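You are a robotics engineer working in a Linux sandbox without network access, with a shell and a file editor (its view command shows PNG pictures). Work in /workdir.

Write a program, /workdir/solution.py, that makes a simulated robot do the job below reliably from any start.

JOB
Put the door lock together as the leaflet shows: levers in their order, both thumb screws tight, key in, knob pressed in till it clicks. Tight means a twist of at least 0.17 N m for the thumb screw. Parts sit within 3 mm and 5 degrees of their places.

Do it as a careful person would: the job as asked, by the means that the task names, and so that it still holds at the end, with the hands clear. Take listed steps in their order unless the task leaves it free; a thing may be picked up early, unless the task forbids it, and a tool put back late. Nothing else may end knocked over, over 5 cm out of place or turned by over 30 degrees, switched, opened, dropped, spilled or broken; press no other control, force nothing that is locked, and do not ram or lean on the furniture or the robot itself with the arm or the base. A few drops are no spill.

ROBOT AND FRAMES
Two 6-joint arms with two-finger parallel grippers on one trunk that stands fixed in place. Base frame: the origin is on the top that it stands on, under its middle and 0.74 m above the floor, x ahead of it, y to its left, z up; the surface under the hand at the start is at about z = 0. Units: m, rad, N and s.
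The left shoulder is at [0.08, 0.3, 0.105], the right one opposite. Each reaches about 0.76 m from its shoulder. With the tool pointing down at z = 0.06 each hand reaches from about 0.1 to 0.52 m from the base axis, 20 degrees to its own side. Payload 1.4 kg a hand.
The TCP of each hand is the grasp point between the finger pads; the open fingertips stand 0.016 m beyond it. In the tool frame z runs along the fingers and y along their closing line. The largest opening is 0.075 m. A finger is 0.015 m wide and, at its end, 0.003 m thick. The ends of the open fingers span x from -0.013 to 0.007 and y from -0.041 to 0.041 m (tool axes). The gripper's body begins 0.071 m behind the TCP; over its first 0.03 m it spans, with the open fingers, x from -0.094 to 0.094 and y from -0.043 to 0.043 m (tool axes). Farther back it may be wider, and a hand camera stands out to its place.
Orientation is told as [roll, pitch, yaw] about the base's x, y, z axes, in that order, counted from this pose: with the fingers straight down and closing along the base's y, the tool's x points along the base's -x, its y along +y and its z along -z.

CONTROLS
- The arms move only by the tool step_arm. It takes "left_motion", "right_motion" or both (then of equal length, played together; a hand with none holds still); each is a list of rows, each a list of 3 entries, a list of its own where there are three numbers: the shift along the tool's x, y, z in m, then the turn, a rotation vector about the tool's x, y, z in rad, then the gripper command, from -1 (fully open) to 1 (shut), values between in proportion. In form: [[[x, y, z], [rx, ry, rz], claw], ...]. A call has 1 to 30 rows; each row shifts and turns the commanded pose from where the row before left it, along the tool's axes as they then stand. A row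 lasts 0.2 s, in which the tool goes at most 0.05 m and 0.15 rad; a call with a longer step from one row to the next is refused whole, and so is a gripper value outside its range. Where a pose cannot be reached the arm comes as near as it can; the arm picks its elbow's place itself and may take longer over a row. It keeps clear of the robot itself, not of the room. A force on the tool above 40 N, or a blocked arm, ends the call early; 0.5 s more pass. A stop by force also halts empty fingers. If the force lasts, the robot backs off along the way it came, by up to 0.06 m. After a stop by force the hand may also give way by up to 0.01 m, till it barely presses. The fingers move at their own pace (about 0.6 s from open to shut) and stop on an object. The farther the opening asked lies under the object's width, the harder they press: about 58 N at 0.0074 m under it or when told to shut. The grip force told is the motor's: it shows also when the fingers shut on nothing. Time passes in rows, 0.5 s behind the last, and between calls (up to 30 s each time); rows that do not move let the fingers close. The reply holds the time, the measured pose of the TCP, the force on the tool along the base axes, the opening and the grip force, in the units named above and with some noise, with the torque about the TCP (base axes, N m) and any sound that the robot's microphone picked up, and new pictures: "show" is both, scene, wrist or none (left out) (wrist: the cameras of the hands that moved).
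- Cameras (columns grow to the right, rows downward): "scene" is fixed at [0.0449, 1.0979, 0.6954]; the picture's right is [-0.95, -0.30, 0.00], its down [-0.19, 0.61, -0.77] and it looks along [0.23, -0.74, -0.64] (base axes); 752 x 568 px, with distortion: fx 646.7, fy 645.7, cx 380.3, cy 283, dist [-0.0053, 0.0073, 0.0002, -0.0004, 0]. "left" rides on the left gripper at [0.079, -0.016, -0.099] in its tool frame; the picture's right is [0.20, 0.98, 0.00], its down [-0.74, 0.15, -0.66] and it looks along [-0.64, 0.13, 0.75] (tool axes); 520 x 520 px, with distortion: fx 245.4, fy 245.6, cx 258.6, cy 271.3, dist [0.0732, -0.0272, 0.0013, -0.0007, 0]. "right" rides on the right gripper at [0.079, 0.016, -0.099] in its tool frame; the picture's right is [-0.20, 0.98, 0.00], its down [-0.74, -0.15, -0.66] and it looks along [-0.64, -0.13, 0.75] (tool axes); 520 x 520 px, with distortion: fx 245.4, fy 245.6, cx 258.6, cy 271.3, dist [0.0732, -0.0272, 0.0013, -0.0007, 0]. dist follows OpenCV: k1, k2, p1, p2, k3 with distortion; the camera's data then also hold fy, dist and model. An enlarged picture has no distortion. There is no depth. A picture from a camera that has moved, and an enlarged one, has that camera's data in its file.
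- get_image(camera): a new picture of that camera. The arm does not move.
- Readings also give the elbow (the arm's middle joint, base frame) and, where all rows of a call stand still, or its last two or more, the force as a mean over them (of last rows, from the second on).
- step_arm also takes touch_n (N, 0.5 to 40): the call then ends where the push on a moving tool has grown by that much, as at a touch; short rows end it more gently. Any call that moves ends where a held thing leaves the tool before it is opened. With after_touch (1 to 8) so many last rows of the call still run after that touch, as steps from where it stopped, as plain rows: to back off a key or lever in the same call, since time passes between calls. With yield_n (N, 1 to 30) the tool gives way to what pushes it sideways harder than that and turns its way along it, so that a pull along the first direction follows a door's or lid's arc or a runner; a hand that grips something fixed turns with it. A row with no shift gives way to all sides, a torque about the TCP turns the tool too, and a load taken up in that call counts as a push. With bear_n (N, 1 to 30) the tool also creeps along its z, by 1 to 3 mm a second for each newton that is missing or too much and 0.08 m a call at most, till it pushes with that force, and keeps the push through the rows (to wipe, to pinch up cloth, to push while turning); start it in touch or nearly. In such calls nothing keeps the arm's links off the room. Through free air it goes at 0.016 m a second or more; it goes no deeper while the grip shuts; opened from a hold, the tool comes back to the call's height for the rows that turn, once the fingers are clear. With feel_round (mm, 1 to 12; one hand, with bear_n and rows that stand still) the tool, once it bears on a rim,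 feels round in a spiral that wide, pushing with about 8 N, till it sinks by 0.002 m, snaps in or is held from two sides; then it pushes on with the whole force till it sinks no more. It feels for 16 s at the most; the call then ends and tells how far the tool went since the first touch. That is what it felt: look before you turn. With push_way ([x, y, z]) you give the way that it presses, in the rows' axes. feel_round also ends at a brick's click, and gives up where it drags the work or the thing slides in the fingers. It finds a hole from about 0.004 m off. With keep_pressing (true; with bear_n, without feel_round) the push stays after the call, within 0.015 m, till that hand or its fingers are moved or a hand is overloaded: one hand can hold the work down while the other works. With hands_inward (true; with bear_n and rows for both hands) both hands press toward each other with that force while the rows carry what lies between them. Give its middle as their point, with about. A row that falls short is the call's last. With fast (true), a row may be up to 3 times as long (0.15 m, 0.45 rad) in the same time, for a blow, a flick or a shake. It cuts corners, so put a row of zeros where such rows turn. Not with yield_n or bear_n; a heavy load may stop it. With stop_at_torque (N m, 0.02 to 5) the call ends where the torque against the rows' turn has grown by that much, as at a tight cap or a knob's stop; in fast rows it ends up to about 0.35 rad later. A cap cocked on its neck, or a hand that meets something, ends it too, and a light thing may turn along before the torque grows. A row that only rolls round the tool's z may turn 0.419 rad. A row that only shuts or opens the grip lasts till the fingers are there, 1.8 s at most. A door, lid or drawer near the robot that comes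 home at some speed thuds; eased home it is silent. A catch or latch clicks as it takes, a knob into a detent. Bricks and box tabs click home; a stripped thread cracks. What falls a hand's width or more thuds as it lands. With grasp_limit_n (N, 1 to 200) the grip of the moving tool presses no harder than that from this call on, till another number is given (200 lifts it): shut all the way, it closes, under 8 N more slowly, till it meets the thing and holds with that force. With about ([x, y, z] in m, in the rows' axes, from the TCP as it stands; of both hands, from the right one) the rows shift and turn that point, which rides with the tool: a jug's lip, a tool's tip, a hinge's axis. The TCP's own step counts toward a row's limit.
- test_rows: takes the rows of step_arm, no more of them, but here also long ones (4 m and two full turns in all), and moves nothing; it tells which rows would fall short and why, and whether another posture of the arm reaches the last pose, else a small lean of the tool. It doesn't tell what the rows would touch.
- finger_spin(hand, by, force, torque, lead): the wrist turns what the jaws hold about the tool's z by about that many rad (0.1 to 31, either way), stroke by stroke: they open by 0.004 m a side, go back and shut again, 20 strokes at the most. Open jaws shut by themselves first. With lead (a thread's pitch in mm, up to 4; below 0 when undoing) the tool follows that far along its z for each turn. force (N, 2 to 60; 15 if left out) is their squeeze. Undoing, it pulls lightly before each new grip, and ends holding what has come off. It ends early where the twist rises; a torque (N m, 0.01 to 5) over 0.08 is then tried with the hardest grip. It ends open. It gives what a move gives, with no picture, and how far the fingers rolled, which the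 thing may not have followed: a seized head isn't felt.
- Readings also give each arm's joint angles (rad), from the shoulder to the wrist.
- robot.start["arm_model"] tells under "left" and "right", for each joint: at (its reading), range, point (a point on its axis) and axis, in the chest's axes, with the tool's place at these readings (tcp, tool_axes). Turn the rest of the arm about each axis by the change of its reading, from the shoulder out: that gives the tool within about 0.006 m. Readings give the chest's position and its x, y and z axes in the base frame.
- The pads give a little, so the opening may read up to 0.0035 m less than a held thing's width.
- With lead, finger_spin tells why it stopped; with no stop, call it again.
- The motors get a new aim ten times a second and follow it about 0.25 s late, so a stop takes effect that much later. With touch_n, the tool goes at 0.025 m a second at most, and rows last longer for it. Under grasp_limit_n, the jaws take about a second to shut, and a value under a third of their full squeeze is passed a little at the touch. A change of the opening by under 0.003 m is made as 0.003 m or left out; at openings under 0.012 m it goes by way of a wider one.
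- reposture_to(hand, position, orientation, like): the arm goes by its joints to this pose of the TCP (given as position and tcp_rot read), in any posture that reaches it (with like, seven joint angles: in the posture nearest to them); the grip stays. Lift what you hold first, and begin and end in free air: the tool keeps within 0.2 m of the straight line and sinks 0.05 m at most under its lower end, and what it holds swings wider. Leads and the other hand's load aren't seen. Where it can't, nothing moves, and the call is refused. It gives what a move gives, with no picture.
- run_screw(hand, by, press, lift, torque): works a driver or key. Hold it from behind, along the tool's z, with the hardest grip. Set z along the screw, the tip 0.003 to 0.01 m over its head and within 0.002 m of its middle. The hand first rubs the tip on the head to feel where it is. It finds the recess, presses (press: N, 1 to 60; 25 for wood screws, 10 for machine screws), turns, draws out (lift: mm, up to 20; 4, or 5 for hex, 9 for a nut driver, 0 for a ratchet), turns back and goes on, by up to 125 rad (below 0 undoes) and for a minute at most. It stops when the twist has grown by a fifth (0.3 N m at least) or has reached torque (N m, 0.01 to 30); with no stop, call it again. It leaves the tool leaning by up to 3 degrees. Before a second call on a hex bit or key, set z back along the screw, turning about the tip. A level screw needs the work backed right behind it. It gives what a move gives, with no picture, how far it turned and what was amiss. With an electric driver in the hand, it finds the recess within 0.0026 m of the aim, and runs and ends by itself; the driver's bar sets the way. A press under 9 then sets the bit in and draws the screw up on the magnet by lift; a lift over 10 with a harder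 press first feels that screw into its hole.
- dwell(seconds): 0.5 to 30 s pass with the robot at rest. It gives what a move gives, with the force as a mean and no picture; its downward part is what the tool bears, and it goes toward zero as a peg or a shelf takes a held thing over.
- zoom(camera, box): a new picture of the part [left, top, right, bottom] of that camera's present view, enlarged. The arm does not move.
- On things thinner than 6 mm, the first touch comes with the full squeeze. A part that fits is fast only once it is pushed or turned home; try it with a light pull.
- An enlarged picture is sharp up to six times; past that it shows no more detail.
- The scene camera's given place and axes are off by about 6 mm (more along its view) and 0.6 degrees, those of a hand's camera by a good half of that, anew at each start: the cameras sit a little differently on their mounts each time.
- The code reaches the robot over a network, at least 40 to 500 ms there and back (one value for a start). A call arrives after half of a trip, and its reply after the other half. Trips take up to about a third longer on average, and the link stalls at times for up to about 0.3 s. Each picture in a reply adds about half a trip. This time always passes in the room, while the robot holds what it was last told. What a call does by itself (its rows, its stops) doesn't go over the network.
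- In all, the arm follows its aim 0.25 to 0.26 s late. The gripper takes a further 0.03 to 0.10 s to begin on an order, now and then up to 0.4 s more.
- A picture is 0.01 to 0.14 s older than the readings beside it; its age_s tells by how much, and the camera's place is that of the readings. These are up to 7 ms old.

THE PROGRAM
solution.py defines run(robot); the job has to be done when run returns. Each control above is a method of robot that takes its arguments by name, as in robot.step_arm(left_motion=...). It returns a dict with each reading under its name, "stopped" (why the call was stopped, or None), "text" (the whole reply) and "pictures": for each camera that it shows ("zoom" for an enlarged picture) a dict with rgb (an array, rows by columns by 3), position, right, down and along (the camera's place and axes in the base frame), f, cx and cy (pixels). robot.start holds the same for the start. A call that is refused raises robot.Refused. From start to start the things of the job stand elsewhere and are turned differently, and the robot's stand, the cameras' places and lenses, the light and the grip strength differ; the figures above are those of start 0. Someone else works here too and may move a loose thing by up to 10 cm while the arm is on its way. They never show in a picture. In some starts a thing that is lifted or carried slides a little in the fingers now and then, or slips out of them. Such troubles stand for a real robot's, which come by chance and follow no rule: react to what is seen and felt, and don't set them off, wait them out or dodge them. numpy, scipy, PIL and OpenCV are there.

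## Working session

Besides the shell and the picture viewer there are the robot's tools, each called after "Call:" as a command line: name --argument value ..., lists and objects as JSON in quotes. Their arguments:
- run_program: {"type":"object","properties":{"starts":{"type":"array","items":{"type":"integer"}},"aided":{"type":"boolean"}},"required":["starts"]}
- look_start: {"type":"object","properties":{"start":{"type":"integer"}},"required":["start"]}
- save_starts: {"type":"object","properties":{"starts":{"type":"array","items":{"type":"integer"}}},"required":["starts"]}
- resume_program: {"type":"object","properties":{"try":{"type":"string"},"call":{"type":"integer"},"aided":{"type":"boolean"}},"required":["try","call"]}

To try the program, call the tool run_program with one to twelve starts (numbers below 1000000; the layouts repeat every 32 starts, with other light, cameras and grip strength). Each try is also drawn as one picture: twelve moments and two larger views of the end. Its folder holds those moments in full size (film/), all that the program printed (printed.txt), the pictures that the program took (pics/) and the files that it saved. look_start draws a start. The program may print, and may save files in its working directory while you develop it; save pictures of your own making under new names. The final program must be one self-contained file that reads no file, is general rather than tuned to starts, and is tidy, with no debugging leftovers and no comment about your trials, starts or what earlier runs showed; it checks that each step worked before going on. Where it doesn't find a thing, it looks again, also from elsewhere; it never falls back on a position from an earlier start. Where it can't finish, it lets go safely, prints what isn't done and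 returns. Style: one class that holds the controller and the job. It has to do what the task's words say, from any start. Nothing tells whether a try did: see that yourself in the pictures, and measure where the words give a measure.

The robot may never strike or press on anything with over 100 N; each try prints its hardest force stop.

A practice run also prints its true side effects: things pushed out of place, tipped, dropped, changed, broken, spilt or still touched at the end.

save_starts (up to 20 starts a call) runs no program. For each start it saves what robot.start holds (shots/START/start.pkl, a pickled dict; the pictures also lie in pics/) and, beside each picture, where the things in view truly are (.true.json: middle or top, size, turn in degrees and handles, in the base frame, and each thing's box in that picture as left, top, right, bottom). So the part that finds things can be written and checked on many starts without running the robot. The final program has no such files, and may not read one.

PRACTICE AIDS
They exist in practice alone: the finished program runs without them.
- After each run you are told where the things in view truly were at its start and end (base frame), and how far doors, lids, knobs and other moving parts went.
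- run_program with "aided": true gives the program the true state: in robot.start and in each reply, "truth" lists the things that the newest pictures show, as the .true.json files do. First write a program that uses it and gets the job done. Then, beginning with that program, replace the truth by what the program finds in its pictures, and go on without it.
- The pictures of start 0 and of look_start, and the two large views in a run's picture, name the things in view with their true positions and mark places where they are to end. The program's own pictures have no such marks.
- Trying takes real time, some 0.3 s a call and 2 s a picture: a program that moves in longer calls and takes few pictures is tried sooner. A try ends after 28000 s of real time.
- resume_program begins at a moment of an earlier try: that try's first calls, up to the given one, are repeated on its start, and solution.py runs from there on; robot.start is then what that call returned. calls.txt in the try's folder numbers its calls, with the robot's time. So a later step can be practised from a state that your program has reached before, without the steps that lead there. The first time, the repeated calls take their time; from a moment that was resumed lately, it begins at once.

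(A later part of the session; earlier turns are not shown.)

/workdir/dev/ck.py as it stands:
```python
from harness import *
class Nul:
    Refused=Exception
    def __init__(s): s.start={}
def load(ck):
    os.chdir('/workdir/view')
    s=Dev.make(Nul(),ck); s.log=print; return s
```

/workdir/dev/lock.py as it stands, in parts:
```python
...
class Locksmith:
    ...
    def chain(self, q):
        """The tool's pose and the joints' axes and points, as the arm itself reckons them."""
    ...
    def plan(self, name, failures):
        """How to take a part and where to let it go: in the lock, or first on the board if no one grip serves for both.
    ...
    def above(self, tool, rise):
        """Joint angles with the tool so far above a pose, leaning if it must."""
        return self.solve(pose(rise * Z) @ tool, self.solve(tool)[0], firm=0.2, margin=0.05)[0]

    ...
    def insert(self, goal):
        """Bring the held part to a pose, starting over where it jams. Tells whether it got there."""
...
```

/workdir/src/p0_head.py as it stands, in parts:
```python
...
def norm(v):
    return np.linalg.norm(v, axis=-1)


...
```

```bash
cd /workdir && cat src/p1_shapes.py src/p3_vision.py; sed -n 1,95p src/p2_parts.py
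```

```text
# ---------------------------------------------------------------- shapes, drawn in mm

def rect(x0, x1, y0, y1):
    return [(x0, y0), (x1, y0), (x1, y1), (x0, y1)]


def prism(ring, z0, z1, cut=False, top=None):
    """An upright solid over a ring of corners; `top` is the ring at z1 if it tapers."""
    low, high = np.c_[ring, np.full(len(ring), z0)], np.c_[ring if top is None else top, np.full(len(ring), z1)]
    return NS(kind='prism', low=low * 1.0, high=high * 1.0, cut=cut, hull=np.vstack([low, high]))


def lathe(profile, at=(0, 0), cut=False):
    """An upright round solid from its (radius, height) profile, listed from the bottom up."""
    profile = np.array(profile, float)
    hull = [(at[0] + s * r, at[1] + s * r, z) for r, z in profile for s in (-1, 1)]
    return NS(kind='lathe', profile=profile, at=np.array([*at, 0.0]), cut=cut, hull=np.array(hull))


def wire(line, radius):
    """A round wire along closely spaced points."""
    return NS(kind='wire', line=line, radius=radius, cut=False, hull=np.vstack([line - radius, line + radius]))


def post(x, y, a, b, z0, z1, z2, chamfer):
    body, tip = (rect(x - a + c, x + a - c, y - b + c, y + b - c) for c in (0, chamfer))
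    return [prism(body, z0, z1), prism(body, z1, z2, top=tip)]


def within(solid, p):
    if solid.kind == 'wire':
        return cKDTree(solid.line).query(p, distance_upper_bound=solid.radius)[0] < solid.radius
    if solid.kind == 'lathe':
        r, z = solid.profile.T
        return norm((p - solid.at)[:, :2]) < np.interp(p[:, 2], z + 1e-6 * np.arange(len(z)), r, left=-1, right=-1)
    x, y, z = p.T
    t = (z - solid.low[0, 2]) / (solid.high[0, 2] - solid.low[0, 2])
    corners = [low[:2, None] + t * (high - low)[:2, None] for low, high in zip(solid.low, solid.high)]
    odd = np.zeros(len(p), bool)
    for (ax, ay), (bx, by) in zip(corners, corners[1:] + corners[:1]):
        odd ^= ((ay > y) != (by > y)) & (((x - ax) * (by - ay) - (y - ay) * (bx - ax)) * (by - ay) < 0)
    return odd & (t > 0) & (t < 1)


def filled(solids, points):
    out = np.zeros(len(points), bool)
    for solid in solids:
        near = np.flatnonzero(((points > solid.hull.min(0)) & (points < solid.hull.max(0))).all(1))
        out[near[within(solid, points[near])]] = not solid.cut
    return out


def along(a, b, pitch):
    n = max(1, round(norm(b - a) / pitch))
    return a + np.outer((np.arange(n) + 0.5) / n, b - a)


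def solid_edges(solid, pitch):
    """Samples of a solid's edges (point, direction) and of its round sides (centre, axis, radius, slope)."""
    edges, sides = [], []
    if solid.kind == 'prism':
        ways = unit(np.roll(solid.low, -1, 0) - solid.low)
        sharp = np.sum(ways * np.roll(ways, 1, 0), 1) < 0.8
        lines = [pair for ring in (solid.low, solid.high) for pair in zip(ring, np.roll(ring, -1, 0))]
        for a, b in lines + list(zip(solid.low[sharp], solid.high[sharp])):
            edges += [(*p, *unit(b - a)) for p in along(a, b, pitch)]
    elif solid.kind == 'lathe':
        line = np.vstack([(0, solid.profile[0, 1]), solid.profile, (0, solid.profile[-1, 1])])
        ways = unit(np.diff(line, axis=0))
        for (r, z), before, after in zip(solid.profile, ways, ways[1:]):
            if before @ after < 0.8:
                for a in np.linspace(0, 2 * np.pi, max(12, int(2 * np.pi * r / pitch)), endpoint=False):
                    edges.append((*solid.at + (r * np.cos(a), r * np.sin(a), z), -np.sin(a), np.cos(a), 0))
        for a, b, way in zip(solid.profile, solid.profile[1:], ways[1:]):
            if way[1] > 0.1 and not solid.cut:
                sides += [(*solid.at + z * Z, *Z, r, -way[0] / way[1]) for r, z in along(a, b, pitch)]
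    else:
        every = max(1, round(pitch / norm(solid.line[1] - solid.line[0])))
        sides = [(*p, *way, solid.radius, 0) for p, way in zip(solid.line, unit(np.gradient(solid.line, axis=0)))][::every]
    return np.reshape(edges, (-1, 6)), np.reshape(sides, (-1, 8))


def build(solids, pitch=1.2, cell=0.5):
    """A shape (m): its edges and round sides for finding it, its filling and skin for sight and clearance."""
    edges, sides = (np.vstack(each) for each in zip(*(solid_edges(s, pitch) for s in solids)))
    across = unit(np.cross(edges[:, 3:], (0.37, 0.53, 0.76)))
    angles = np.linspace(0, 2 * np.pi, 24, endpoint=False)[:, None, None]
    ring = np.cos(angles) * across + np.sin(angles) * np.cross(edges[:, 3:], across)
    share = filled(solids, (edges[:, :3] + 0.2 * ring).reshape(-1, 3)).reshape(24, -1).sum(0)
    edges = edges[(share > 1) & (share < 23) & (np.abs(share - 12) > 1)]
    hull = np.vstack([s.hull for s in solids if not s.cut])
    low, high = hull.min(0), hull.max(0)
    shape = NS(edge=edges[:, :3] * MM, way=edges[:, 3:], centre=sides[:, :3] * MM, axis=sides[:, 3:6],
               radius=sides[:, 6] * MM, slope=sides[:, 7], low=low * MM, high=high * MM, cell=cell * MM,
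               middle=(low + high) / 2 * MM, size=norm(high - low) * MM, core=None, members=())
    if cell:
        corner = low - 1.13 * cell
        grid = np.zeros(np.ceil((high - corner) / cell + 1).astype(int), bool)
        for solid in solids:
            first, last = (np.clip((v - corner) / cell, 0, np.array(grid.shape) - 1).astype(int)
                           for v in (solid.hull.min(0), solid.hull.max(0)))
            for k in range(first[2], last[2] + 1):
                cells = np.mgrid[first[0]:last[0] + 1, first[1]:last[1] + 1, k:k + 1].reshape(3, -1).T
                grid[tuple(cells[within(solid, corner + (cells + 0.5) * cell)].T)] = not solid.cut
        shape.corner, shape.core = corner * MM, ndimage.binary_erosion(grid)
        skin = (corner + (np.argwhere(grid & ~shape.core) + 0.5) * cell) * MM
        shape.tree, shape.skin = cKDTree(thinned(skin, MM)), thinned(skin, 3 * MM)
    return shape


def thinned(points, spacing):
    cells = np.floor((points - points.min(0)) / spacing).astype(np.int64)
    return points[np.unique(cells @ (1, 1 << 20, 1 << 40), return_index=True)[1]]


def block(x0, x1, y0, y1, z0, z1):
    return build([prism(rect(x0, x1, y0, y1), z0, z1)], pitch=3, cell=0)


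def joined(members, middle, size):
    """One shape out of several (shape, pose), for finding them together."""
    return NS(members=members, middle=middle, size=size)


def in_core(shape, cells):
    return shape.core.ravel()[np.ravel_multi_index(cells.astype(np.int32).T, shape.core.shape, mode='clip')]


def distance(shape, points, most):
    """How far the points lie from the shape, up to a limit."""
    out = norm(np.maximum(np.maximum(shape.low - points, points - shape.high), 0))
    near = out < most
    if shape.core is not None and near.any():
        outside = ~in_core(shape, (points[near] - shape.corner) / shape.cell)
        out[near] = np.minimum(shape.tree.query(points[near], distance_upper_bound=most)[0] - shape.cell / 2, most) * outside
    return np.minimum(out, most)


def hidden(shape, points, eye):
    """Which points the shape hides from the eye (all in the shape's frame)."""
    rays = unit(eye - points) + 1e-12
    a, b = (shape.low - points) / rays, (shape.high - points) / rays
    enter, leave = np.maximum(np.minimum(a, b).max(1), 0.5 * MM), np.minimum(np.maximum(a, b).min(1), norm(eye - points))
    if shape.core is None:
        return leave > enter + MM
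    out, live = np.zeros(len(points), bool), np.flatnonzero(leave > enter)
    start = ((points + rays * np.minimum(enter, 1)[:, None] - shape.corner) / shape.cell).astype(np.float32)
    rays, left, steps = rays.astype(np.float32), (leave - enter) / shape.cell, np.arange(0, 36, 1.5, dtype=np.float32)
    while len(live):
        out[live] = in_core(shape, start[live, None] + rays[live, None] * steps[:, None]).any(0)
        steps = steps + 36
        live = live[~out[live] & (left[live] > steps[0])]
    return out


def in_sight(points, eye, things):
    """Which points none of the things (shape, pose) hides."""
    out = np.ones(len(points), bool)
    if len(points):
        way = unit(points.mean(0) - eye)
        cone = np.arccos(np.clip(unit(points - eye) @ way, -1, 1).min())
    for shape, place in things:
        middle = carry(place, shape.middle) - eye
        if out.any() and np.arccos(min(unit(middle) @ way, 1)) < cone + 2 * np.arctan(shape.size / 2 / norm(middle)):
            out[out] = ~hidden(shape, carry(inv(place), points[out]), carry(inv(place), eye))
    return out


def outline(shape, place, eye, others=(), most=None):
    """The shape's edge points that the eye sees, with the normals of their planes of sight, in the outer frame."""
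    if shape.members:
        each = [(member, place @ where) for member, where in shape.members]
        found = [outline(*it, eye, [*others, *each[:i], *each[i + 1:]], most) for i, it in enumerate(each)]
        return tuple(np.vstack(v) for v in zip(*found))
    e = carry(inv(place), eye)
    every = 1 + (len(shape.edge) + 2 * len(shape.radius)) // most if most else 1
    points = shape.edge[::every]
    normals = np.cross(unit(points - e), shape.way[::every])
    keep = norm(normals) > 0.25
    points, normals = points[keep], unit(normals[keep])
    if len(shape.radius):
        centre, axis, radius, slope = (v[::every] for v in (shape.centre, shape.axis, shape.radius, shape.slope))
        height = np.sum((e - centre) * axis, 1)
        out = e - centre - height[:, None] * axis
        cos = ((radius - slope * height) / np.maximum(norm(out), 1e-9))[:, None]
        keep = np.abs(cos[:, 0]) < 0.97
        aside = np.sqrt(1 - np.minimum(cos ** 2, 1)) * np.cross(axis, unit(out))
        for side in (cos * unit(out) + aside, cos * unit(out) - aside):
            points = np.vstack([points, (centre + radius[:, None] * side)[keep]])
            normals = np.vstack([normals, unit(side + slope[:, None] * axis)[keep]])
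    keep = ~hidden(shape, points, e)
    points, normals = carry(place, points[keep]), normals[keep] @ place[:3, :3].T
    keep = in_sight(points, eye, others)
    return points[keep], normals[keep]


# ---------------------------------------------------------------- pictures

def pose_of(picture):
    return pose(picture['position'], squared_up(np.c_[picture['right'], picture['down'], picture['along']]))


def make_view(picture):
    """A picture without distortion, its camera's pose and the strength and direction of its edges."""
    rgb, f, centre = picture['rgb'], picture['f'], np.array([picture['cx'], picture['cy']])
    if 'dist' in picture:
        lens, plain = (np.array([[f, 0, centre[0]], [0, fy, centre[1]], [0, 0, 1]]) for fy in (picture['fy'], f))
        rgb = cv2.undistort(rgb, lens, np.array(picture['dist'], float), None, plain)
    tensor = edge_tensor(rgb)
    noise = max(float(np.sqrt(np.median(tensor[..., 0] + tensor[..., 2]))), 0.002)
    return NS(rgb=rgb, f=f, centre=centre, pose=pose_of(picture), tool=None, tensor=tensor / noise ** 2, noise=noise, blur=1.2,
              mask=np.pad(np.ones(np.array(rgb.shape[:2]) - 6, np.uint8), 3), maps={})


def edge_tensor(rgb):
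    level = cv2.GaussianBlur(rgb.astype(np.float32), (0, 0), 0.7)
    local = cv2.GaussianBlur(level, (0, 0), 4) + 40
    gx, gy = (cv2.Scharr(level, -1, *d, scale=1 / 32) / local for d in ((1, 0), (0, 1)))
    return np.dstack([(gx * gx).mean(2), (gx * gy).mean(2), (gy * gy).mean(2)])


def altered(view, **changes):
    return NS(**{**vars(view), 'maps': {}, **changes})


def blanked(view, mask, points, radius):
    """A view that shows only what a mask leaves, and nothing within so many pixels of some points."""
    mask = mask & view.mask
    for x, y in project(view, points)[0].clip(-99, 9999):
        cv2.circle(mask, (int(x), int(y)), int(radius), 0, -1)
    return altered(view, mask=mask, tensor=view.tensor * mask[..., None])


def px_per_mm(view, point):
    return view.f * MM / max(project(view, point)[1], 0.05)


def disc(width):
    return cv2.getStructuringElement(cv2.MORPH_ELLIPSE, (int(width) | 1,) * 2)


def sharp(view):
    """Which pixels lie on a sharp edge."""
    return (view.tensor[..., 0] + view.tensor[..., 2] > max(0.03 / view.noise, 4.5) ** 2).astype(np.uint8)


def coiled(view, point):
    """A view that shows only the patches full of fine edges, as a coil spring makes them."""
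    scale, size = px_per_mm(view, point), np.sqrt(view.tensor[..., 0] + view.tensor[..., 2])
    size = cv2.morphologyEx(cv2.morphologyEx(size, cv2.MORPH_CLOSE, disc(2.6 * scale)), cv2.MORPH_OPEN, disc(5 * scale))
    patches = size > np.maximum(0.35 * cv2.dilate(size, disc(6 * scale)), max(0.04 / view.noise, 6))
    shown = cv2.GaussianBlur(100 + 100 * patches.astype(np.float32), (0, 0), 0.6 * scale)
    return altered(view, tensor=edge_tensor(np.dstack([shown] * 3)) / 0.003 ** 2, noise=0.003, blur=max(0.35 * scale, 1.2))


def project(view, points):
    p = carry(inv(view.pose), points)
    return view.centre + view.f * p[..., :2] / np.maximum(p[..., 2:], 1e-3), p[..., 2]


def sight(view, pixels):
    """The directions in which the camera sees these pixels."""
    p = (np.asarray(pixels, float) - view.centre) / view.f
    return unit(np.concatenate([p, np.ones_like(p[..., :1])], -1) @ view.pose[:3, :3].T)


def ground(view, pixels, height=0.0):
    """Where the rays through these pixels meet a level."""
    rays, eye = sight(view, pixels), view.pose[:3, 3]
    return eye + rays * (height - eye[2]) / np.minimum(rays[..., 2:], -0.1)


def in_picture(view, pixels):
    x, y = np.clip(np.round(pixels), 0, np.array(view.mask.shape[::-1]) - 1).astype(int).T
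    return view.mask[y, x] > 0


def edge_strength(tensor, nx, ny):
    """How surely an edge with this normal lies here, from 0 to 1, and its plain contrast."""
    across = tensor[..., 0] * nx * nx + 2 * tensor[..., 1] * nx * ny + tensor[..., 2] * ny * ny
    clear = np.sqrt(np.maximum(across - 3 * (tensor[..., 0] + tensor[..., 2] - across) - 4, 0))
    return clear / (clear + 4), np.sqrt(np.maximum(across, 0))


def edge_peaks(view, points, normals, reach):
    """For each model point, the picture's edges along its normal: px per m there, their offsets (px) and weights."""
    pixels, depth = project(view, points)
    flat = normals @ view.pose[:3, :2]
    gain, flat, steps = view.f / depth / norm(flat), unit(flat), np.arange(-reach, reach + 1.0)
    at = (pixels[:, None] + steps[:, None] * flat[:, None]).astype(np.float32)
    sure, size = edge_strength(cv2.remap(view.tensor, at, None, cv2.INTER_LINEAR), flat[:, :1], flat[:, 1:])
    a, b, c = size[:, :-2], size[:, 1:-1], size[:, 2:]
    peak = (b >= a) & (b > c)
    return gain, steps[1:-1] + np.where(peak, 0.5 * (a - c) / np.minimum(a - 2 * b + c, -1e-9), 0), sure[:, 1:-1] * peak


def refine(view, shape, place, prior, others=(), widths=(4, 2, 1, 0.7), expected=None, most=None):
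    """Fit a shape's pose to the view's edges. `prior` is the information matrix of the expected pose."""
    expected = place if expected is None else expected
    pivot = carry(expected, shape.middle)
    for width in widths:
        points, normals = outline(shape, place, view.pose[:3, 3], others, most)
        keep = in_picture(view, project(view, points)[0])
        if keep.sum() < 12:
            return NS(pose=place, score=0.0, count=0, share=0.0, info=prior, points=points)
        points, normals = points[keep], normals[keep]
        gain, offsets, weights = edge_peaks(view, points, normals, int(3 * width) + 4)
        rows = np.c_[normals, np.cross(points - pivot, normals)] * gain[:, None]
        step, pull = np.zeros(6), twist_to(place, expected, pivot)
        for _ in range(8):
            miss = offsets - (rows @ step)[:, None]
            like = weights * np.exp(-0.5 * (miss / width) ** 2)
            trust = like / (like.sum(1, keepdims=True) + 0.15) / (2 * width) ** 2
            info = (rows.T * trust.sum(1)) @ rows + prior
            step += np.linalg.solve(info, rows.T @ (trust * miss).sum(1) + prior @ (pull - step))
        place = nudged(place, step, pivot)
    score = (weights * np.exp(-0.5 * (miss / view.blur) ** 2)).max(1)
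    return NS(pose=place, score=float(score.mean()), count=len(score), share=keep.mean(), info=info, points=points)


def edge_maps(view, shrink):
    """Blurred maps of the edges in each of 12 directions, at a coarser scale."""
    if shrink not in view.maps:
        maps = []
        for a in np.arange(12, dtype=np.float32) * np.float32(np.pi / 12):
            sure = edge_strength(view.tensor, np.cos(a), np.sin(a))[0]
            sure = cv2.dilate(cv2.blur(sure, (3, 3)), np.ones((shrink | 1,) * 2))[::shrink, ::shrink]
            maps.append(cv2.GaussianBlur(sure, (0, 0), 0.7))
        view.maps[shrink] = np.array(maps) - 0.5 * np.mean(maps, 0)
    return view.maps[shrink]


def slide(view, shape, places, reach, others=(), shrink=3, level=False):
    """Shift each pose across the picture (or along the table) to where its edges fit; gives (score, pose), best first."""
    eye, out = view.pose[:3, 3], []
    r = int(np.ceil(reach * view.f / max(project(view, carry(places[0], shape.middle))[1], 0.05) / shrink))
    padded = np.pad(edge_maps(view, shrink), ((0, 0), (2 * r, 2 * r), (2 * r, 2 * r)))
    windows = np.lib.stride_tricks.sliding_window_view(padded, (2 * r + 1, 2 * r + 1), (1, 2))
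    for place in places:
        points, normals = outline(shape, place, eye, others, 500)
        cells = np.round(project(view, points)[0] / shrink).astype(int) + r
        keep = ((cells >= 0) & (cells < windows.shape[2:0:-1])).all(1)
        flat = normals[keep] @ view.pose[:3, :2]
        bins = np.round(np.arctan2(flat[:, 1], flat[:, 0]) / np.pi * 12).astype(int) % 12
        total = windows[bins, cells[keep, 1], cells[keep, 0]].sum(0) / (len(points) + 10)
        middle = carry(place, shape.middle)
        best = np.array(np.unravel_index(total.argmax(), total.shape)[::-1])
        pixel = project(view, middle)[0] + (best - r) * shrink
        if level:
            moved = pose(ground(view, pixel, middle[2]) - middle) @ place
        else:
            moved = nudged(place, np.r_[0, 0, 0, np.cross(unit(middle - eye), sight(view, pixel))], eye)
        out.append((float(total.max()), moved))
    return sorted(out, key=lambda each: -each[0])


def hue_at(view, shape, place, others):
    """The hue (degrees) of a shape's visible skin, or None where glare or greyness hides it."""
    points = carry(place, shape.skin)
    pixels = project(view, points[in_sight(points, view.pose[:3, 3], [(shape, place), *others])])[0]
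    x, y = np.round(pixels[in_picture(view, pixels)]).astype(int).T
    colours = view.rgb[y, x]
    plain = (colours.max(1) < 248) & (np.ptp(colours, axis=1) > 0.2 * colours.max(1) + 5)
    if plain.sum() < max(10, 0.2 * len(plain)):
        return None
    return 2.0 * np.median(cv2.cvtColor(colours[None, plain], cv2.COLOR_RGB2HSV)[0, :, 0])


def lying_about(shape, rests, fold, spot):
    """Poses in which a shape may lie on a spot."""
    out = []
    for rest in rests:
        points = shape.skin @ rest.T
        place = pose(spot - np.r_[(rest @ shape.middle)[:2], points[:, 2].min()], rest)
        span = 2 * np.pi / (fold if abs(rest[2, 2]) > 0.99 else 1)
        count = max(1, int(np.ceil(span * max(norm(np.ptp(points, axis=0)[:2]), 0.045) / 0.011)))
        out.append(nudged(place, np.outer(np.arange(count) * span / count, np.eye(6)[5]), spot))
    return out


# ---------------------------------------------------------------- the lock, its board and the hand

PILLARS = ((-58, -2), (52, 2))
SPINDLE, KEYHOLE = (-20, 26), (-5, -41)
TABLE = -12 * MM
TIP = 16 * MM
LEAFLET = pose((-0.08, 0.18, -0.009), turn(-29 * DEG * X))  # about where its near lower corner stands


def tipped(roll, pitch):
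    return turn(Y * pitch * DEG) @ turn(X * roll * DEG)


def case_solids():
    solids = [prism(rect(-75.75, 75.75, -51.8, 51.8), 0, 27), prism(rect(-72, 72, -48.1, 48.1), 7, 27, cut=True),
              prism(rect(72, 75.75, 14.2, 37.8), 7, 27, cut=True), prism(rect(72, 75.75, -34.7, -9.3), 7, 27, cut=True),
              lathe([(8.2, 4), (8.2, 7)], SPINDLE, cut=True), lathe([(4, 4), (4, 7)], KEYHOLE, cut=True),
              lathe([(7, 7), (7, 10.2), (2.95, 10.2), (2.95, 24.6), (1.9, 26.6)], (-55, -22)),
              *post(18, -22, 2.95, 2.95, 7, 25.2, 26.5, 1.3)]
    for at in PILLARS:
        solids += [lathe([(5.9, 7), (5.9, 26.15)], at), lathe([(2.9, 10), (2.9, 26.15)], at, cut=True)]
    for y in (18.4, 33.6):
        solids += [prism(rect(21, 29, y - 2.95, y + 2.95), 7, 16.6), prism(rect(-72, -60.2, y - 1.5, y + 1.5), 7, 14.5)]
    return solids


def latch_solids():
    return [prism(rect(-67.5, -5.2, -20.8, 20.8), 0, 11.9), prism(rect(-63.3, -10.5, -17.25, 17.25), 0, 11.9, cut=True),
            prism(rect(-5.2, 33.4, -3.8, 3.8), 0, 11.9),
            prism([(33.4, -10.7), (55.2, -10.7), (67.2, 8), (67.2, 10.7), (33.4, 10.7)], 0, 18.8)]


def follower_solids():
    return [lathe([(7.5, 0), (7.5, 3), (8.95, 3), (8.95, 22.8), (7.45, 22.8), (7.45, 26.8), (6.6, 28)]),
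            prism(rect(-4.33, 4.33, -4.33, 4.33), 0, 28, cut=True),
            prism(rect(-16.9, -12.5, -13.9, 13.9), 3.1, 14.9), prism(rect(-12.5, -5, -4.05, 4.05), 3.1, 14.9)]


def spring_solids():
    return [lathe([(5.5, -11.7), (5.5, 11.7)])]  # the full turns; the wire's ends stand out by 1.3 more


def dead_bolt_solids():
    return [prism(rect(-62.5, 25.1, -11.9, 11.9), 0, 3.85), prism(rect(25.1, 62.3, -11.9, 11.9), 0, 18.9),
            prism(rect(-13.2, -2.6, -3.77, 3.77), 0, 3.85, cut=True)]


def lever_solids(belly, notch):
    def corner(x, y, start):
        return [(x + 4.9 * np.cos(a), y + 4.9 * np.sin(a)) for a in (start + np.linspace(0, 90, 5)) * DEG]

    ring = (corner(-45.1, -6.1, 180) + [(-10.4, -11), (-0.3, belly), (17.8, belly), (26, -11)]
            + corner(45.1, -6.1, 270) + corner(45.1, 6.1, 0) + corner(-45.1, 6.1, 90))
    return [prism(ring, 0, 4.35), lathe([(3.65, 0), (3.65, 4.35)], (-41, 0), cut=True),
            prism(rect(24.4, 39.4, -4.15, 4.15), 0, 4.35, cut=True), prism(rect(39, 45, notch - 2.07, notch + 2.07), 0, 4.35, cut=True)]


def cover_solids():
    x, y = KEYHOLE
    return [prism(rect(-75.8, 75.8, -51.8, 51.8), 0, 3), lathe([(14.8, 3), (14.8, 15)], SPINDLE),
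            lathe([(8.9, 0), (8.9, 15)], SPINDLE, cut=True), lathe([(3.9, 0), (3.9, 3)], KEYHOLE, cut=True),
            prism(rect(-18.5, x, y - 2.35, y + 2.35), 0, 3, cut=True),
            *(lathe([(3.5, 0), (3.5, 3)], at, cut=True) for at in PILLARS)]


def screw_solids():
    return [lathe([(2.5, 0), (2.5, 11.2), (11.35, 11.2), (11.35, 23.4), (9.9, 25)])]


def key_solids():
    a = np.linspace(0, 2 * np.pi, 300)
    return [lathe([(3, 0), (3, 51)]), prism(rect(-12.5, -2, -1.7, 1.7), 4, 20),
            wire(np.c_[10.65 * np.sin(a), 0 * a, 62 - 10.65 * np.cos(a)], 2.4)]


def knob_solids():
    ball = [(23 * np.cos(a), 67 + 17.7 * np.sin(a)) for a in np.linspace(-65, 85, 16) * DEG]
    return [prism(rect(-2.8, 2.8, -2.8, 2.8), 0, 2, top=rect(-4, 4, -4, 4)), prism(rect(-4, 4, -4, 4), 2, 36),
            lathe([(12, 36), (12, 38), (8.4, 41), (8.4, 50.9)] + ball)]


def board_shapes():
    """The board, the battens round the case and the rests for the parts."""
    blocks = [(-400, 400, -165, 165, -12, 0), (-50, 50, 53, 63, 0, 6), (-50, 50, -63, -53, 0, 6), (77, 87, -20, 20, 0, 6),
              (-87, -77, -20, 20, 0, 6), (-262, -232, 11, 19, 0, 3), (168, 178, 60, 130, 0, 12), (246, 256, 60, 130, 0, 12)]
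    blocks += [(x - 5, x + 5, y - 8, y + 8, 0, 9) for x in (159, 202) for y in (-20, -75, -130)]
    rests = [[prism(rect(-184, -140, -3, 33), 0, 4), lathe([(8.2, 0), (8.2, 4)], (-162, 15), cut=True)],
             [prism(rect(-362, -334, 1, 29), 0, 40), prism(rect(-352.8, -343.2, 10.2, 19.8), 0, 40, cut=True)],
             [prism(rect(-105, -15, -137, -113), 0, 14), *(lathe([(3.2, 0), (3.2, 14)], (x, -125), cut=True) for x in (-91, -29))],
             [prism(rect(36, 76, -137, -113), 0, 28), lathe([(4, 0), (4, 28)], (56, -125), cut=True),
              prism(rect(42, 56, -127.4, -122.6), 0, 28, cut=True)]]
    return [block(*size) for size in blocks] + [build(solids, pitch=2, cell=0.8) for solids in rests]


FINGER = np.array([(16, -5.7, 5.7, 0, 2.9), (-11, -29.2, 6.3, 0.76, 7.3), (-40, -54.3, 6.6, 2.5, 19),
```

```bash
cd /workdir && grep -n "STOP" runs/036_start65/log.txt runs/035_start94/log.txt runs/036_start69/log.txt runs/035_start81/log.txt | cut -c1-260; n=$(grep -n "PLAN knob 0" runs/036_start65/log.txt | head -1 | cut -d: -f1); sed -n "$n,$((n+42))p" runs/036_start65/log.txt | cut -c1-170
```

```text
runs/036_start65/log.txt:1474:   [998] step 13  z23.7 F[ 0.  -0.1  0.2] T0.03 gap60.1 g0 STOP stopped in row 3 (left hand): the force on the tool passed its limit at 40 N (the readings are from after the stop); the commanded pose is now the measured one stops 
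runs/035_start94/log.txt:1346:   [873] step 4  z70.9 F[ 0.1 -0.3 -1.2] T0.01 gap21.1 g57 STOP stopped in row 4 (left hand): the force on the tool passed its limit at 40 N (the readings are from after the stop); the commanded pose is now the measured one stops 
PLAN knob 0 final at [-434.3  -38.5   19. ] tip [ 2.7  7.5 62.9] w 46.0+14 lean 28/63 goal [-20.  26.   6.   0.   0.   0.] 4s
   [988] step 30  z84.3 F[-5.1 -7.  -2.1] T-0.04 gap60.1 g0  
   [989] step 8  z74.8 F[ -4.5 -10.5  -3.6] T-0.09 gap60.1 g0  
  anchor 990 True [0.1 2.7 0.1]
  grasp 991 knob score 0.60 n 320 [-1.5  2.2 -0.9] [ 7.9  2.  -0.6]
   [992] step 12  z29.5 F[2.3 6.9 1.2] T0.00 gap60.1 g0  
   [993] step 13  z29.6 F[-0.8 -1.3 -2.1] T0.05 gap60.1 g0  
  shake [  3. -21.   4.  -6. -14.  -3.] miss [-1.  9. 21. -5.  6. -1.]
   [994] step 13  z41.2 F[-0.8 -0.4 -1.2] T0.01 gap60.1 g0  
  shake [  1.  -9. -21.   5.  -6.   1.] miss [ 1. -7.  1. -1. -0.  1.]
   [995] step 13  z43.5 F[1.3 3.3 1.3] T-0.01 gap60.1 g0  
  shake [-1.  7. -1.  1.  0. -1.] miss [ -1.  -3. -16.   6.  -0.  -1.]
  grasp 996 knob score 0.45 n 328 [-4.3 10.1  0.8] [ 3.7  1.6 -7.9]
   [997] step 12  z37.7 F[-2.4 -4.  -0.4] T0.03 gap60.1 g0  
   [998] step 13  z23.7 F[ 0.  -0.1  0.2] T0.03 gap60.1 g0 STOP stopped in row 3 (left hand): the force on the tool passed its limit at 40 N (the readings are from after 
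  shake [ 1. -9. 52. 29.  4.  2.] miss [  2.   6.  14. -35.   3.  15.]
   [999] step 13  z27.9 F[2.4 5.  0.6] T-0.01 gap60.1 g0  stops so far: 1, the hardest at 40 N
  shake [ -2.  -6. -14.  35.  -3. -15.] miss [  4.  -1.   9. -31.   3. -23.]
   [1000] step 13  z27.6 F[-2.6 -5.8 -2.1] T-0.01 gap60.1 g0  stops so far: 1, the hardest at 40 N
  shake [-4.  1. -9. 31. -3. 23.] miss [  2.  -5.  21. -31.   2.  -2.]
   [1001] step 4  z25.4 F[-0.1 -2.2 -1.6] T0.00 gap60.1 g0  stops so far: 1, the hardest at 40 N
   [1002] step 3  z25.9 F[ 2.5  2.  -0.7] T0.00 gap45.2 g53  stops so far: 1, the hardest at 40 N
   [1003] step 5  z31.7 F[ 3.3  9.5 -1.9] T-0.06 gap45.2 g53  stops so far: 1, the hardest at 40 N
   [1004] step 4  z41.0 F[ 3.6  9.  -1.6] T-0.03 gap45.2 g53  stops so far: 1, the hardest at 40 N
   [1005] step 2  z39.5 F[-1.3 -2.2 -3.9] T0.06 gap45.2 g54  stops so far: 1, the hardest at 40 N
   [1006] step 13  z46.0 F[ 4.3  8.  -1. ] T-0.01 gap45.2 g53  stops so far: 1, the hardest at 40 N
  shake [ -0.   3. -10.   7.  -2.   1.] miss [ -1. -26.  21. -16.  16.  -4.]
   [1007] step 13  z60.1 F[-1.1 -0.8  0.3] T-0.01 gap45.2 g53  stops so far: 1, the hardest at 40 N
  shake [  1.  26. -21.  16. -16.   4.] miss [  0.  -6. -72.   4.   0.  -1.]
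   [1008] step 14  z26.1 F[-2.  -3.3 -3.3] T0.01 gap45.2 g53  stops so far: 1, the hardest at 40 N
  shake [-0.  6. 72. -4. -0.  1.] miss [ -1.  41. -18.   9.  -1.  -1.]
TAKE -> True gap 45.2
   [1009] repo 0 {'hand': 'left', 'position': [0.35078074130799686, 0.6899229427490658, 0.030302990543376263], 'like': [-1.1332000222474272, 1.2216335971387764, 0.0, 0.41
   [1010] step 29  z128.1 F[4.2 0.4 1.3] T-0.04 gap45.2 g53  stops so far: 1, the hardest at 40 N
  anchor 1011 True [ 0.8 -0.2  0.7]
  see_grip 1012 knob score 0.37 n 366 [-0.4  0.2  1.4] [-0.8  3.3  2.5]
  see_grip 1012 knob score 0.36 n 340 [-0.5  0.2  1.4] [-0.1  3.3  2.7]
   [1013] step 16  z127.8 F[-2.8 -1.8  3.9] T0.03 gap44.9 g53  stops so far: 1, the hardest at 40 N
   [1014] step 11  z153.4 F[-0.9 -0.9 -3.8] T0.03 gap44.9 g52  stops so far: 1, the hardest at 40 N
  shake [ -5.  11. -13. -63.   3.  -8.] miss [  5.  15.   2. -68.  -1.   3.]
  overlook 1017 True
  overlook 1017 True
  locate none
```

```bash
cd /workdir && cat view/summ.txt | cut -c1-220 | head -70
```

```text
0 L [0.3972, 0.2942, 0.1141] [-0.01, 0.012, 0.002] R [0.3983, -0.2944, 0.1216] cam [0.0449 1.0979 0.6954] 646.7 (568, 752, 3) 245.4 (520, 520, 3) [0.0001, -0.0001, 0.1051]
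1 L [0.1863, 0.6296, 0.1107] [0.003, 0.009, 0.016] R [0.3987, -0.2953, 0.1224] cam [-0.1407 -0.5605  0.7634] 717.0 (568, 752, 3) 245.4 (520, 520, 3) [-0.0001, -0.0001, 0.105]
2 L [0.1859, 0.6295, 0.109] [0.003, 0.011, 0.019] R [0.3982, -0.2949, 0.1216] cam [-0.0946 -0.2856  1.0382] 741.7 (568, 752, 3) 245.4 (520, 520, 3) [0.0002, 0.0001, 0.105]
3 L [0.3977, 0.2941, 0.1139] [-0.01, 0.01, 0.004] R [0.3986, -0.2944, 0.1219] cam [-0.5701  0.9983  1.0607] 750.6 (568, 752, 3) 245.4 (520, 520, 3) [0.0002, -0.0, 0.1049]
4 L [0.3976, 0.2942, 0.1144] [-0.011, 0.01, 0.003] R [0.3982, -0.2949, 0.1218] cam [-0.0382  1.3034  0.9327] 750.6 (568, 752, 3) 245.4 (520, 520, 3) [0.0001, -0.0, 0.105]
5 L [0.3979, 0.2934, 0.1145] [-0.012, 0.01, 0.004] R [0.3983, -0.2951, 0.122] cam [-0.0463  0.3959  1.1517] 580.9 (568, 752, 3) 245.4 (520, 520, 3) [-0.0001, 0.0, 0.105]
6 L [0.1862, 0.6296, 0.1018] [0.004, 0.009, 0.015] R [0.3978, -0.2945, 0.1212] cam [-0.163  -0.2437  1.0256] 743.2 (568, 752, 3) 245.4 (520, 520, 3) [-0.0, 0.0001, 0.105]
7 L [0.3977, 0.2943, 0.1095] [-0.014, 0.007, 0.005] R [0.3979, -0.2949, 0.1215] cam [-0.2283  1.207   0.9874] 750.6 (568, 752, 3) 245.4 (520, 520, 3) [-0.0001, 0.0002, 0.1049]
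8 L [0.3976, 0.2943, 0.1135] [-0.011, 0.011, 0.002] R [0.3982, -0.2946, 0.1218] cam [-0.5547  1.0547  0.9759] 750.6 (568, 752, 3) 245.4 (520, 520, 3) [0.0001, 0.0002, 0.105]
9 L [0.3978, 0.2941, 0.1148] [-0.012, 0.011, 0.005] R [0.3981, -0.2946, 0.1221] cam [-0.0266  0.9079  0.7996] 663.7 (568, 752, 3) 245.4 (520, 520, 3) [-0.0001, 0.0, 0.105]
10 L [0.3973, 0.2943, 0.1143] [-0.011, 0.014, 0.003] R [0.3986, -0.2952, 0.1217] cam [-0.073   1.2868  0.9531] 750.6 (568, 752, 3) 245.4 (520, 520, 3) [-0.0002, 0.0001, 0.1051]
11 L [0.1863, 0.63, 0.1088] [0.005, 0.009, 0.019] R [0.3977, -0.2942, 0.1221] cam [-0.0512 -0.4217  0.9707] 750.6 (568, 752, 3) 245.4 (520, 520, 3) [0.0, 0.0001, 0.105]
12 L [0.3977, 0.2945, 0.1137] [-0.01, 0.011, 0.005] R [0.3986, -0.2941, 0.1217] cam [-0.2272  0.7412  0.9529] 654.3 (568, 752, 3) 245.4 (520, 520, 3) [0.0001, 0.0002, 0.105]
13 L [0.3971, 0.2948, 0.1102] [-0.012, 0.01, 0.005] R [0.3984, -0.2938, 0.1217] cam [-0.0097  1.3911  0.8658] 750.6 (568, 752, 3) 245.4 (520, 520, 3) [-0.0, -0.0, 0.1051]
14 L [0.3971, 0.2944, 0.1149] [-0.012, 0.012, 0.003] R [0.3977, -0.2942, 0.1224] cam [0.0183 0.957  0.8238] 684.5 (568, 752, 3) 245.4 (520, 520, 3) [-0.0, 0.0001, 0.1051]
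15 L [0.3978, 0.2938, 0.1136] [-0.014, 0.012, 0.004] R [0.3984, -0.2945, 0.1218] cam [-0.0848  0.8795  0.8227] 661.6 (568, 752, 3) 245.4 (520, 520, 3) [-0.0001, -0.0001, 0.105]
16 L [0.3974, 0.2942, 0.1107] [-0.01, 0.014, 0.005] R [0.3991, -0.2948, 0.1213] cam [-0.3902  0.9264  1.1962] 750.6 (568, 752, 3) 245.4 (520, 520, 3) [0.0002, 0.0001, 0.105]
17 L [0.398, 0.2938, 0.1158] [-0.012, 0.01, 0.005] R [0.3981, -0.2949, 0.1231] cam [-0.0867 -0.4672  0.9002] 750.6 (568, 752, 3) 245.4 (520, 520, 3) [-0.0001, 0.0, 0.1049]
18 L [0.3974, 0.2944, 0.1145] [-0.01, 0.01, 0.005] R [0.3977, -0.2944, 0.1216] cam [-0.2814  1.2006  0.9942] 750.6 (568, 752, 3) 245.4 (520, 520, 3) [0.0, -0.0, 0.105]
19 L [0.3973, 0.2943, 0.1142] [-0.012, 0.012, 0.005] R [0.3983, -0.2953, 0.1217] cam [-0.2341  1.1071  1.0955] 750.6 (568, 752, 3) 245.4 (520, 520, 3) [-0.0, -0.0001, 0.105]
20 L [0.1863, 0.6292, 0.1099] [0.004, 0.009, 0.016] R [0.3976, -0.2944, 0.1223] cam [-0.2371 -0.5062  0.763 ] 750.6 (568, 752, 3) 245.4 (520, 520, 3) [-0.0001, 0.0002, 0.1051]
21 L [0.3978, 0.2938, 0.1147] [-0.01, 0.011, 0.005] R [0.3987, -0.2949, 0.1217] cam [-0.0759  1.0502  0.7205] 644.8 (568, 752, 3) 245.4 (520, 520, 3) [-0.0001, 0.0, 0.105]
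22 L [0.1865, 0.63, 0.1116] [0.004, 0.007, 0.016] R [0.3981, -0.2951, 0.124] cam [-0.0739 -0.4939  0.8292] 692.0 (568, 752, 3) 245.4 (520, 520, 3) [-0.0, -0.0001, 0.105]
23 L [0.3972, 0.2942, 0.1141] [-0.012, 0.014, 0.005] R [0.3984, -0.2948, 0.1219] cam [-0.5448  1.1195  0.9778] 750.6 (568, 752, 3) 245.4 (520, 520, 3) [-0.0001, 0.0002, 0.105]
24 L [0.3979, 0.2946, 0.1144] [-0.009, 0.013, 0.007] R [0.3977, -0.2943, 0.1222] cam [0.0629 0.9909 0.8224] 729.7 (568, 752, 3) 245.4 (520, 520, 3) [-0.0, 0.0, 0.105]
25 L [0.3975, 0.2939, 0.1079] [-0.01, 0.01, 0.005] R [0.3987, -0.2947, 0.1212] cam [0.0653 1.1084 0.7182] 648.0 (568, 752, 3) 245.4 (520, 520, 3) [0.0, 0.0001, 0.105]
26 L [0.3981, 0.2934, 0.1133] [-0.012, 0.009, 0.004] R [0.399, -0.2956, 0.1222] cam [-0.1583  1.0264  0.7541] 660.7 (568, 752, 3) 245.4 (520, 520, 3) [-0.0, 0.0001, 0.1049]
27 L [0.1859, 0.6291, 0.1093] [0.004, 0.01, 0.018] R [0.398, -0.2967, 0.1224] cam [-0.2456 -0.4807  0.7285] 710.0 (568, 752, 3) 245.4 (520, 520, 3) [0.0001, 0.0001, 0.1051]
28 L [0.3984, 0.294, 0.11] [-0.011, 0.009, 0.002] R [0.3986, -0.2946, 0.1221] cam [0.1336 0.9474 0.8458] 613.2 (568, 752, 3) 245.4 (520, 520, 3) [-0.0001, 0.0001, 0.105]
29 L [0.3974, 0.2943, 0.1206] [-0.011, 0.012, 0.005] R [0.3973, -0.2947, 0.1265] cam [-0.2376  1.333   1.4314] 750.6 (568, 752, 3) 245.4 (520, 520, 3) [-0.0, -0.0001, 0.1048]
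30 L [0.3982, 0.2943, 0.1142] [-0.011, 0.01, 0.002] R [0.3974, -0.2947, 0.1223] cam [-0.2338  0.7159  0.9719] 678.1 (568, 752, 3) 245.4 (520, 520, 3) [0.0001, 0.0001, 0.1049]
31 L [0.398, 0.2937, 0.1177] [-0.014, 0.012, 0.006] R [0.3985, -0.2946, 0.1243] cam [0.044  0.9953 0.8702] 656.7 (568, 752, 3) 245.4 (520, 520, 3) [0.0, -0.0002, 0.1051]
latch bolt 32
    0 [0.148, 0.466, 0.018] [0.135, 0.042, 0.019] -70.0 12 [0.0, 0.036]
    1 [0.205, 0.369, 0.018] [0.135, 0.042, 0.019] -96.0 27 [-0.004, 0.039]
    2 [0.465, 0.637, 0.022] [0.135, 0.042, 0.019] 95.0 0 [0.012, 0.031]
    3 [0.179, 0.366, 0.022] [0.135, 0.042, 0.019] -91.0 0 [0.012, 0.031]
    4 [0.435, 0.495, 0.022] [0.135, 0.042, 0.019] -90.0 0 [0.012, 0.031]
    5 [0.424, 0.49, 0.022] [0.135, 0.042, 0.019] -60.0 0 [0.012, 0.031]
    6 [0.441, 0.377, 0.022] [0.135, 0.042, 0.019] 75.0 0 [0.012, 0.031]
    7 [0.435, 0.495, 0.022] [0.135, 0.042, 0.019] -90.0 0 [0.012, 0.031]
    8 [0.433, 0.479, 0.022] [0.135, 0.042, 0.019] -105.0 0 [0.012, 0.031]
    9 [0.435, 0.495, 0.022] [0.135, 0.042, 0.019] -90.0 0 [0.012, 0.031]
    10 [0.455, 0.365, 0.022] [0.135, 0.042, 0.019] 82.0 0 [0.012, 0.031]
    11 [0.485, 0.495, 0.022] [0.135, 0.042, 0.019] -90.0 0 [0.012, 0.031]
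    12 [0.427, 0.42, 0.022] [0.135, 0.042, 0.019] 78.0 0 [0.012, 0.031]
    13 [0.435, 0.495, 0.022] [0.135, 0.042, 0.019] -90.0 0 [0.012, 0.031]
    14 [0.191, 0.477, 0.022] [0.135, 0.042, 0.019] 45.0 0 [0.012, 0.031]
    15 [0.435, 0.495, 0.022] [0.135, 0.042, 0.019] -90.0 0 [0.012, 0.031]
    16 [0.456, 0.482, 0.022] [0.135, 0.042, 0.019] -96.0 0 [0.012, 0.031]
    17 [0.435, 0.495, 0.022] [0.135, 0.042, 0.019] -90.0 0 [0.012, 0.031]
    18 [0.435, 0.495, 0.022] [0.135, 0.042, 0.019] -90.0 0 [0.012, 0.031]
    19 [0.486, 0.481, 0.022] [0.135, 0.042, 0.019] -108.0 0 [0.012, 0.031]
    20 [0.435, 0.495, 0.022] [0.135, 0.042, 0.019] -90.0 0 [0.012, 0.031]
    21 [0.424, 0.46, 0.022] [0.135, 0.042, 0.019] 72.0 0 [0.012, 0.031]
    22 [0.435, 0.495, 0.022] [0.135, 0.042, 0.019] -90.0 0 [0.012, 0.031]
    23 [0.445, 0.619, 0.022] [0.135, 0.042, 0.019] 113.0 0 [0.012, 0.031]
    24 [0.423, 0.416, 0.022] [0.135, 0.042, 0.019] -117.0 0 [0.012, 0.031]
    25 [0.416, 0.454, 0.022] [0.135, 0.042, 0.019] -90.0 0 [0.012, 0.031]
    26 [0.42, 0.39, 0.022] [0.135, 0.042, 0.019] 87.0 0 [0.012, 0.031]
    27 [0.505, 0.498, 0.022] [0.135, 0.042, 0.019] -81.0 0 [0.012, 0.031]
    28 [0.435, 0.495, 0.022] [0.135, 0.042, 0.019] -90.0 0 [0.012, 0.031]
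    29 [0.5, 0.235, 0.021] [0.135, 0.042, 0.019] -27.0 10 [-0.001, 0.042]
    30 [0.408, 0.466, 0.022] [0.135, 0.042, 0.019] 129.0 0 [0.012, 0.031]
    31 [0.435, 0.495, 0.022] [0.135, 0.042, 0.019] -90.0 0 [0.012, 0.031]
spindle follower 32
    0 [0.36, 0.486, 0.027] [0.026, 0.028, 0.028] 157.0 25 [0.009, 0.045]
    1 [0.334, 0.375, 0.026] [0.026, 0.028, 0.028] -168.0 0 [0.012, 0.04]
    2 [0.537, 0.197, 0.026] [0.026, 0.028, 0.028] 121.0 0 [0.012, 0.04]
    3 [0.381, 0.662, 0.014] [0.026, 0.028, 0.028] -60.0 0 [0.0, 0.028]
```

```bash
cd /workdir && cat > tools/t_stretch.py <<'E'
import sys; sys.path.insert(0,'/workdir/dev')
from ck import *
for r in ('036_start65','036_start69','035_start81','034_start20'):
    s=load('/workdir/runs/%s/ck_key.pkl'%r); s.keep=lambda *a:0; s.allowed=lambda p:True
    P=s.plan('knob',0)
    print(r,[np.round(s.above(P.tool,h)*1e3) for h in (0,.014,.045)])
print(np.round(s.limits*1e3))
for e in np.arange(0,1.0,.1):
    q=np.array([0,1,e,1,1.57,0]); t,a,p=s.chain(q); print('%.1f %.1f'%(e,norm(p[3]-p[1])*1e3),end='; ')
E
python tools/t_stretch.py; grep -h "repo" runs/036_start65/log.txt | cut -c1-300
```

```text
PLAN knob 0 STAGE at [-432.4  -35.1   19.9] tip [ 9.  0. 67.] w 46.0+14 lean 5/17 goal [-275. -100.    4.  -19.   71.   26.] 5s
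036_start65 [array([-978.,  906.,  862., 1303., 1709.,  986.]), array([-978.,  913.,  792., 1365., 1709.,  986.]), array([-978.,  926.,  644., 1486., 1708.,  986.])]
PLAN knob 0 STAGE at [-418.9   20.5   18.6] tip [ 9.  0. 67.] w 46.0+14 lean 2/17 goal [-280.  -45.    4.   75.   43. -101.] 5s
036_start69 [array([-999.,  852.,  976., 1287., 1570., 1314.]), array([-998.,  854.,  918., 1344., 1570., 1315.]), array([-997.,  877.,  753., 1486., 1570., 1316.])]
PLAN knob 0 STAGE at [-426.8  -50.9   20. ] tip [ 8.9  1.6 67. ] w 46.0+14 lean 17/20 goal [-320. -130.    4.  -38.   66.   51.] 4s
035_start81 [array([-1184.,   739.,  1199.,  1075.,  1301.,   336.]), array([-1183.,   732.,  1155.,  1126.,  1301.,   336.]), array([-1182.,   730.,  1036.,  1248.,  1301.,   337.])]
PLAN knob 0 STAGE at [-519.3   60.6   18.5] tip [ 8.   2.9 69.8] w 46.0+14 lean 38/40 goal [-320. -115.    4.  -38.   66.   51.] 4s
034_start20 [array([-1064.,  1064.,   631.,   973.,  1103.,  -577.]), array([-1064.,  1090.,   524.,  1054.,  1103.,  -577.]), array([-1063.,  1165.,   252.,  1223.,  1104.,  -565.])]
[[-2583.  3019.]
 [-1536.  2059.]
 [   35.  3054.]
 [-1536.  1536.]
 [   35.  3107.]
 [-2059.  2059.]]
0.0 512.6; 0.1 515.0; 0.2 516.2; 0.3 516.1; 0.4 514.6; 0.5 511.9; 0.6 508.0; 0.7 502.7; 0.8 496.2; 0.9 488.4;    [927] repo 0 {'hand': 'left', 'position': [0.3878618456288674, 0.19205381497831797, 0.09207441772717026], 'like': [0.463, 0.25, 0.0, 1.681, 1.178, 1.606, -1.527], 'orientation': [0.034259055913232306, 0.0337552974788351, -1.9889222099064305]} z91.8 F[ 2.  -0.9 -0.1] T0.02 gap33.5 g0  
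== checkpoint key call 987 t 1854 real 4111 {'step': 3481, 'zoom': 357, 'test': 13, 'repo': 1}
   [1009] repo 0 {'hand': 'left', 'position': [0.35078074130799686, 0.6899229427490658, 0.030302990543376263], 'like': [-1.1332000222474272, 1.2216335971387764, 0.0, 0.4109426287245061, 1.52589, 1.0937998590889328, 0.5914924243065693], 'orientation': [-0.3963144926480421, 0.2732034237477847, 1.67349
== checkpoint knob call 1501 t 2464 real 6052 {'step': 5137, 'zoom': 577, 'test': 13, 'repo': 2}
```

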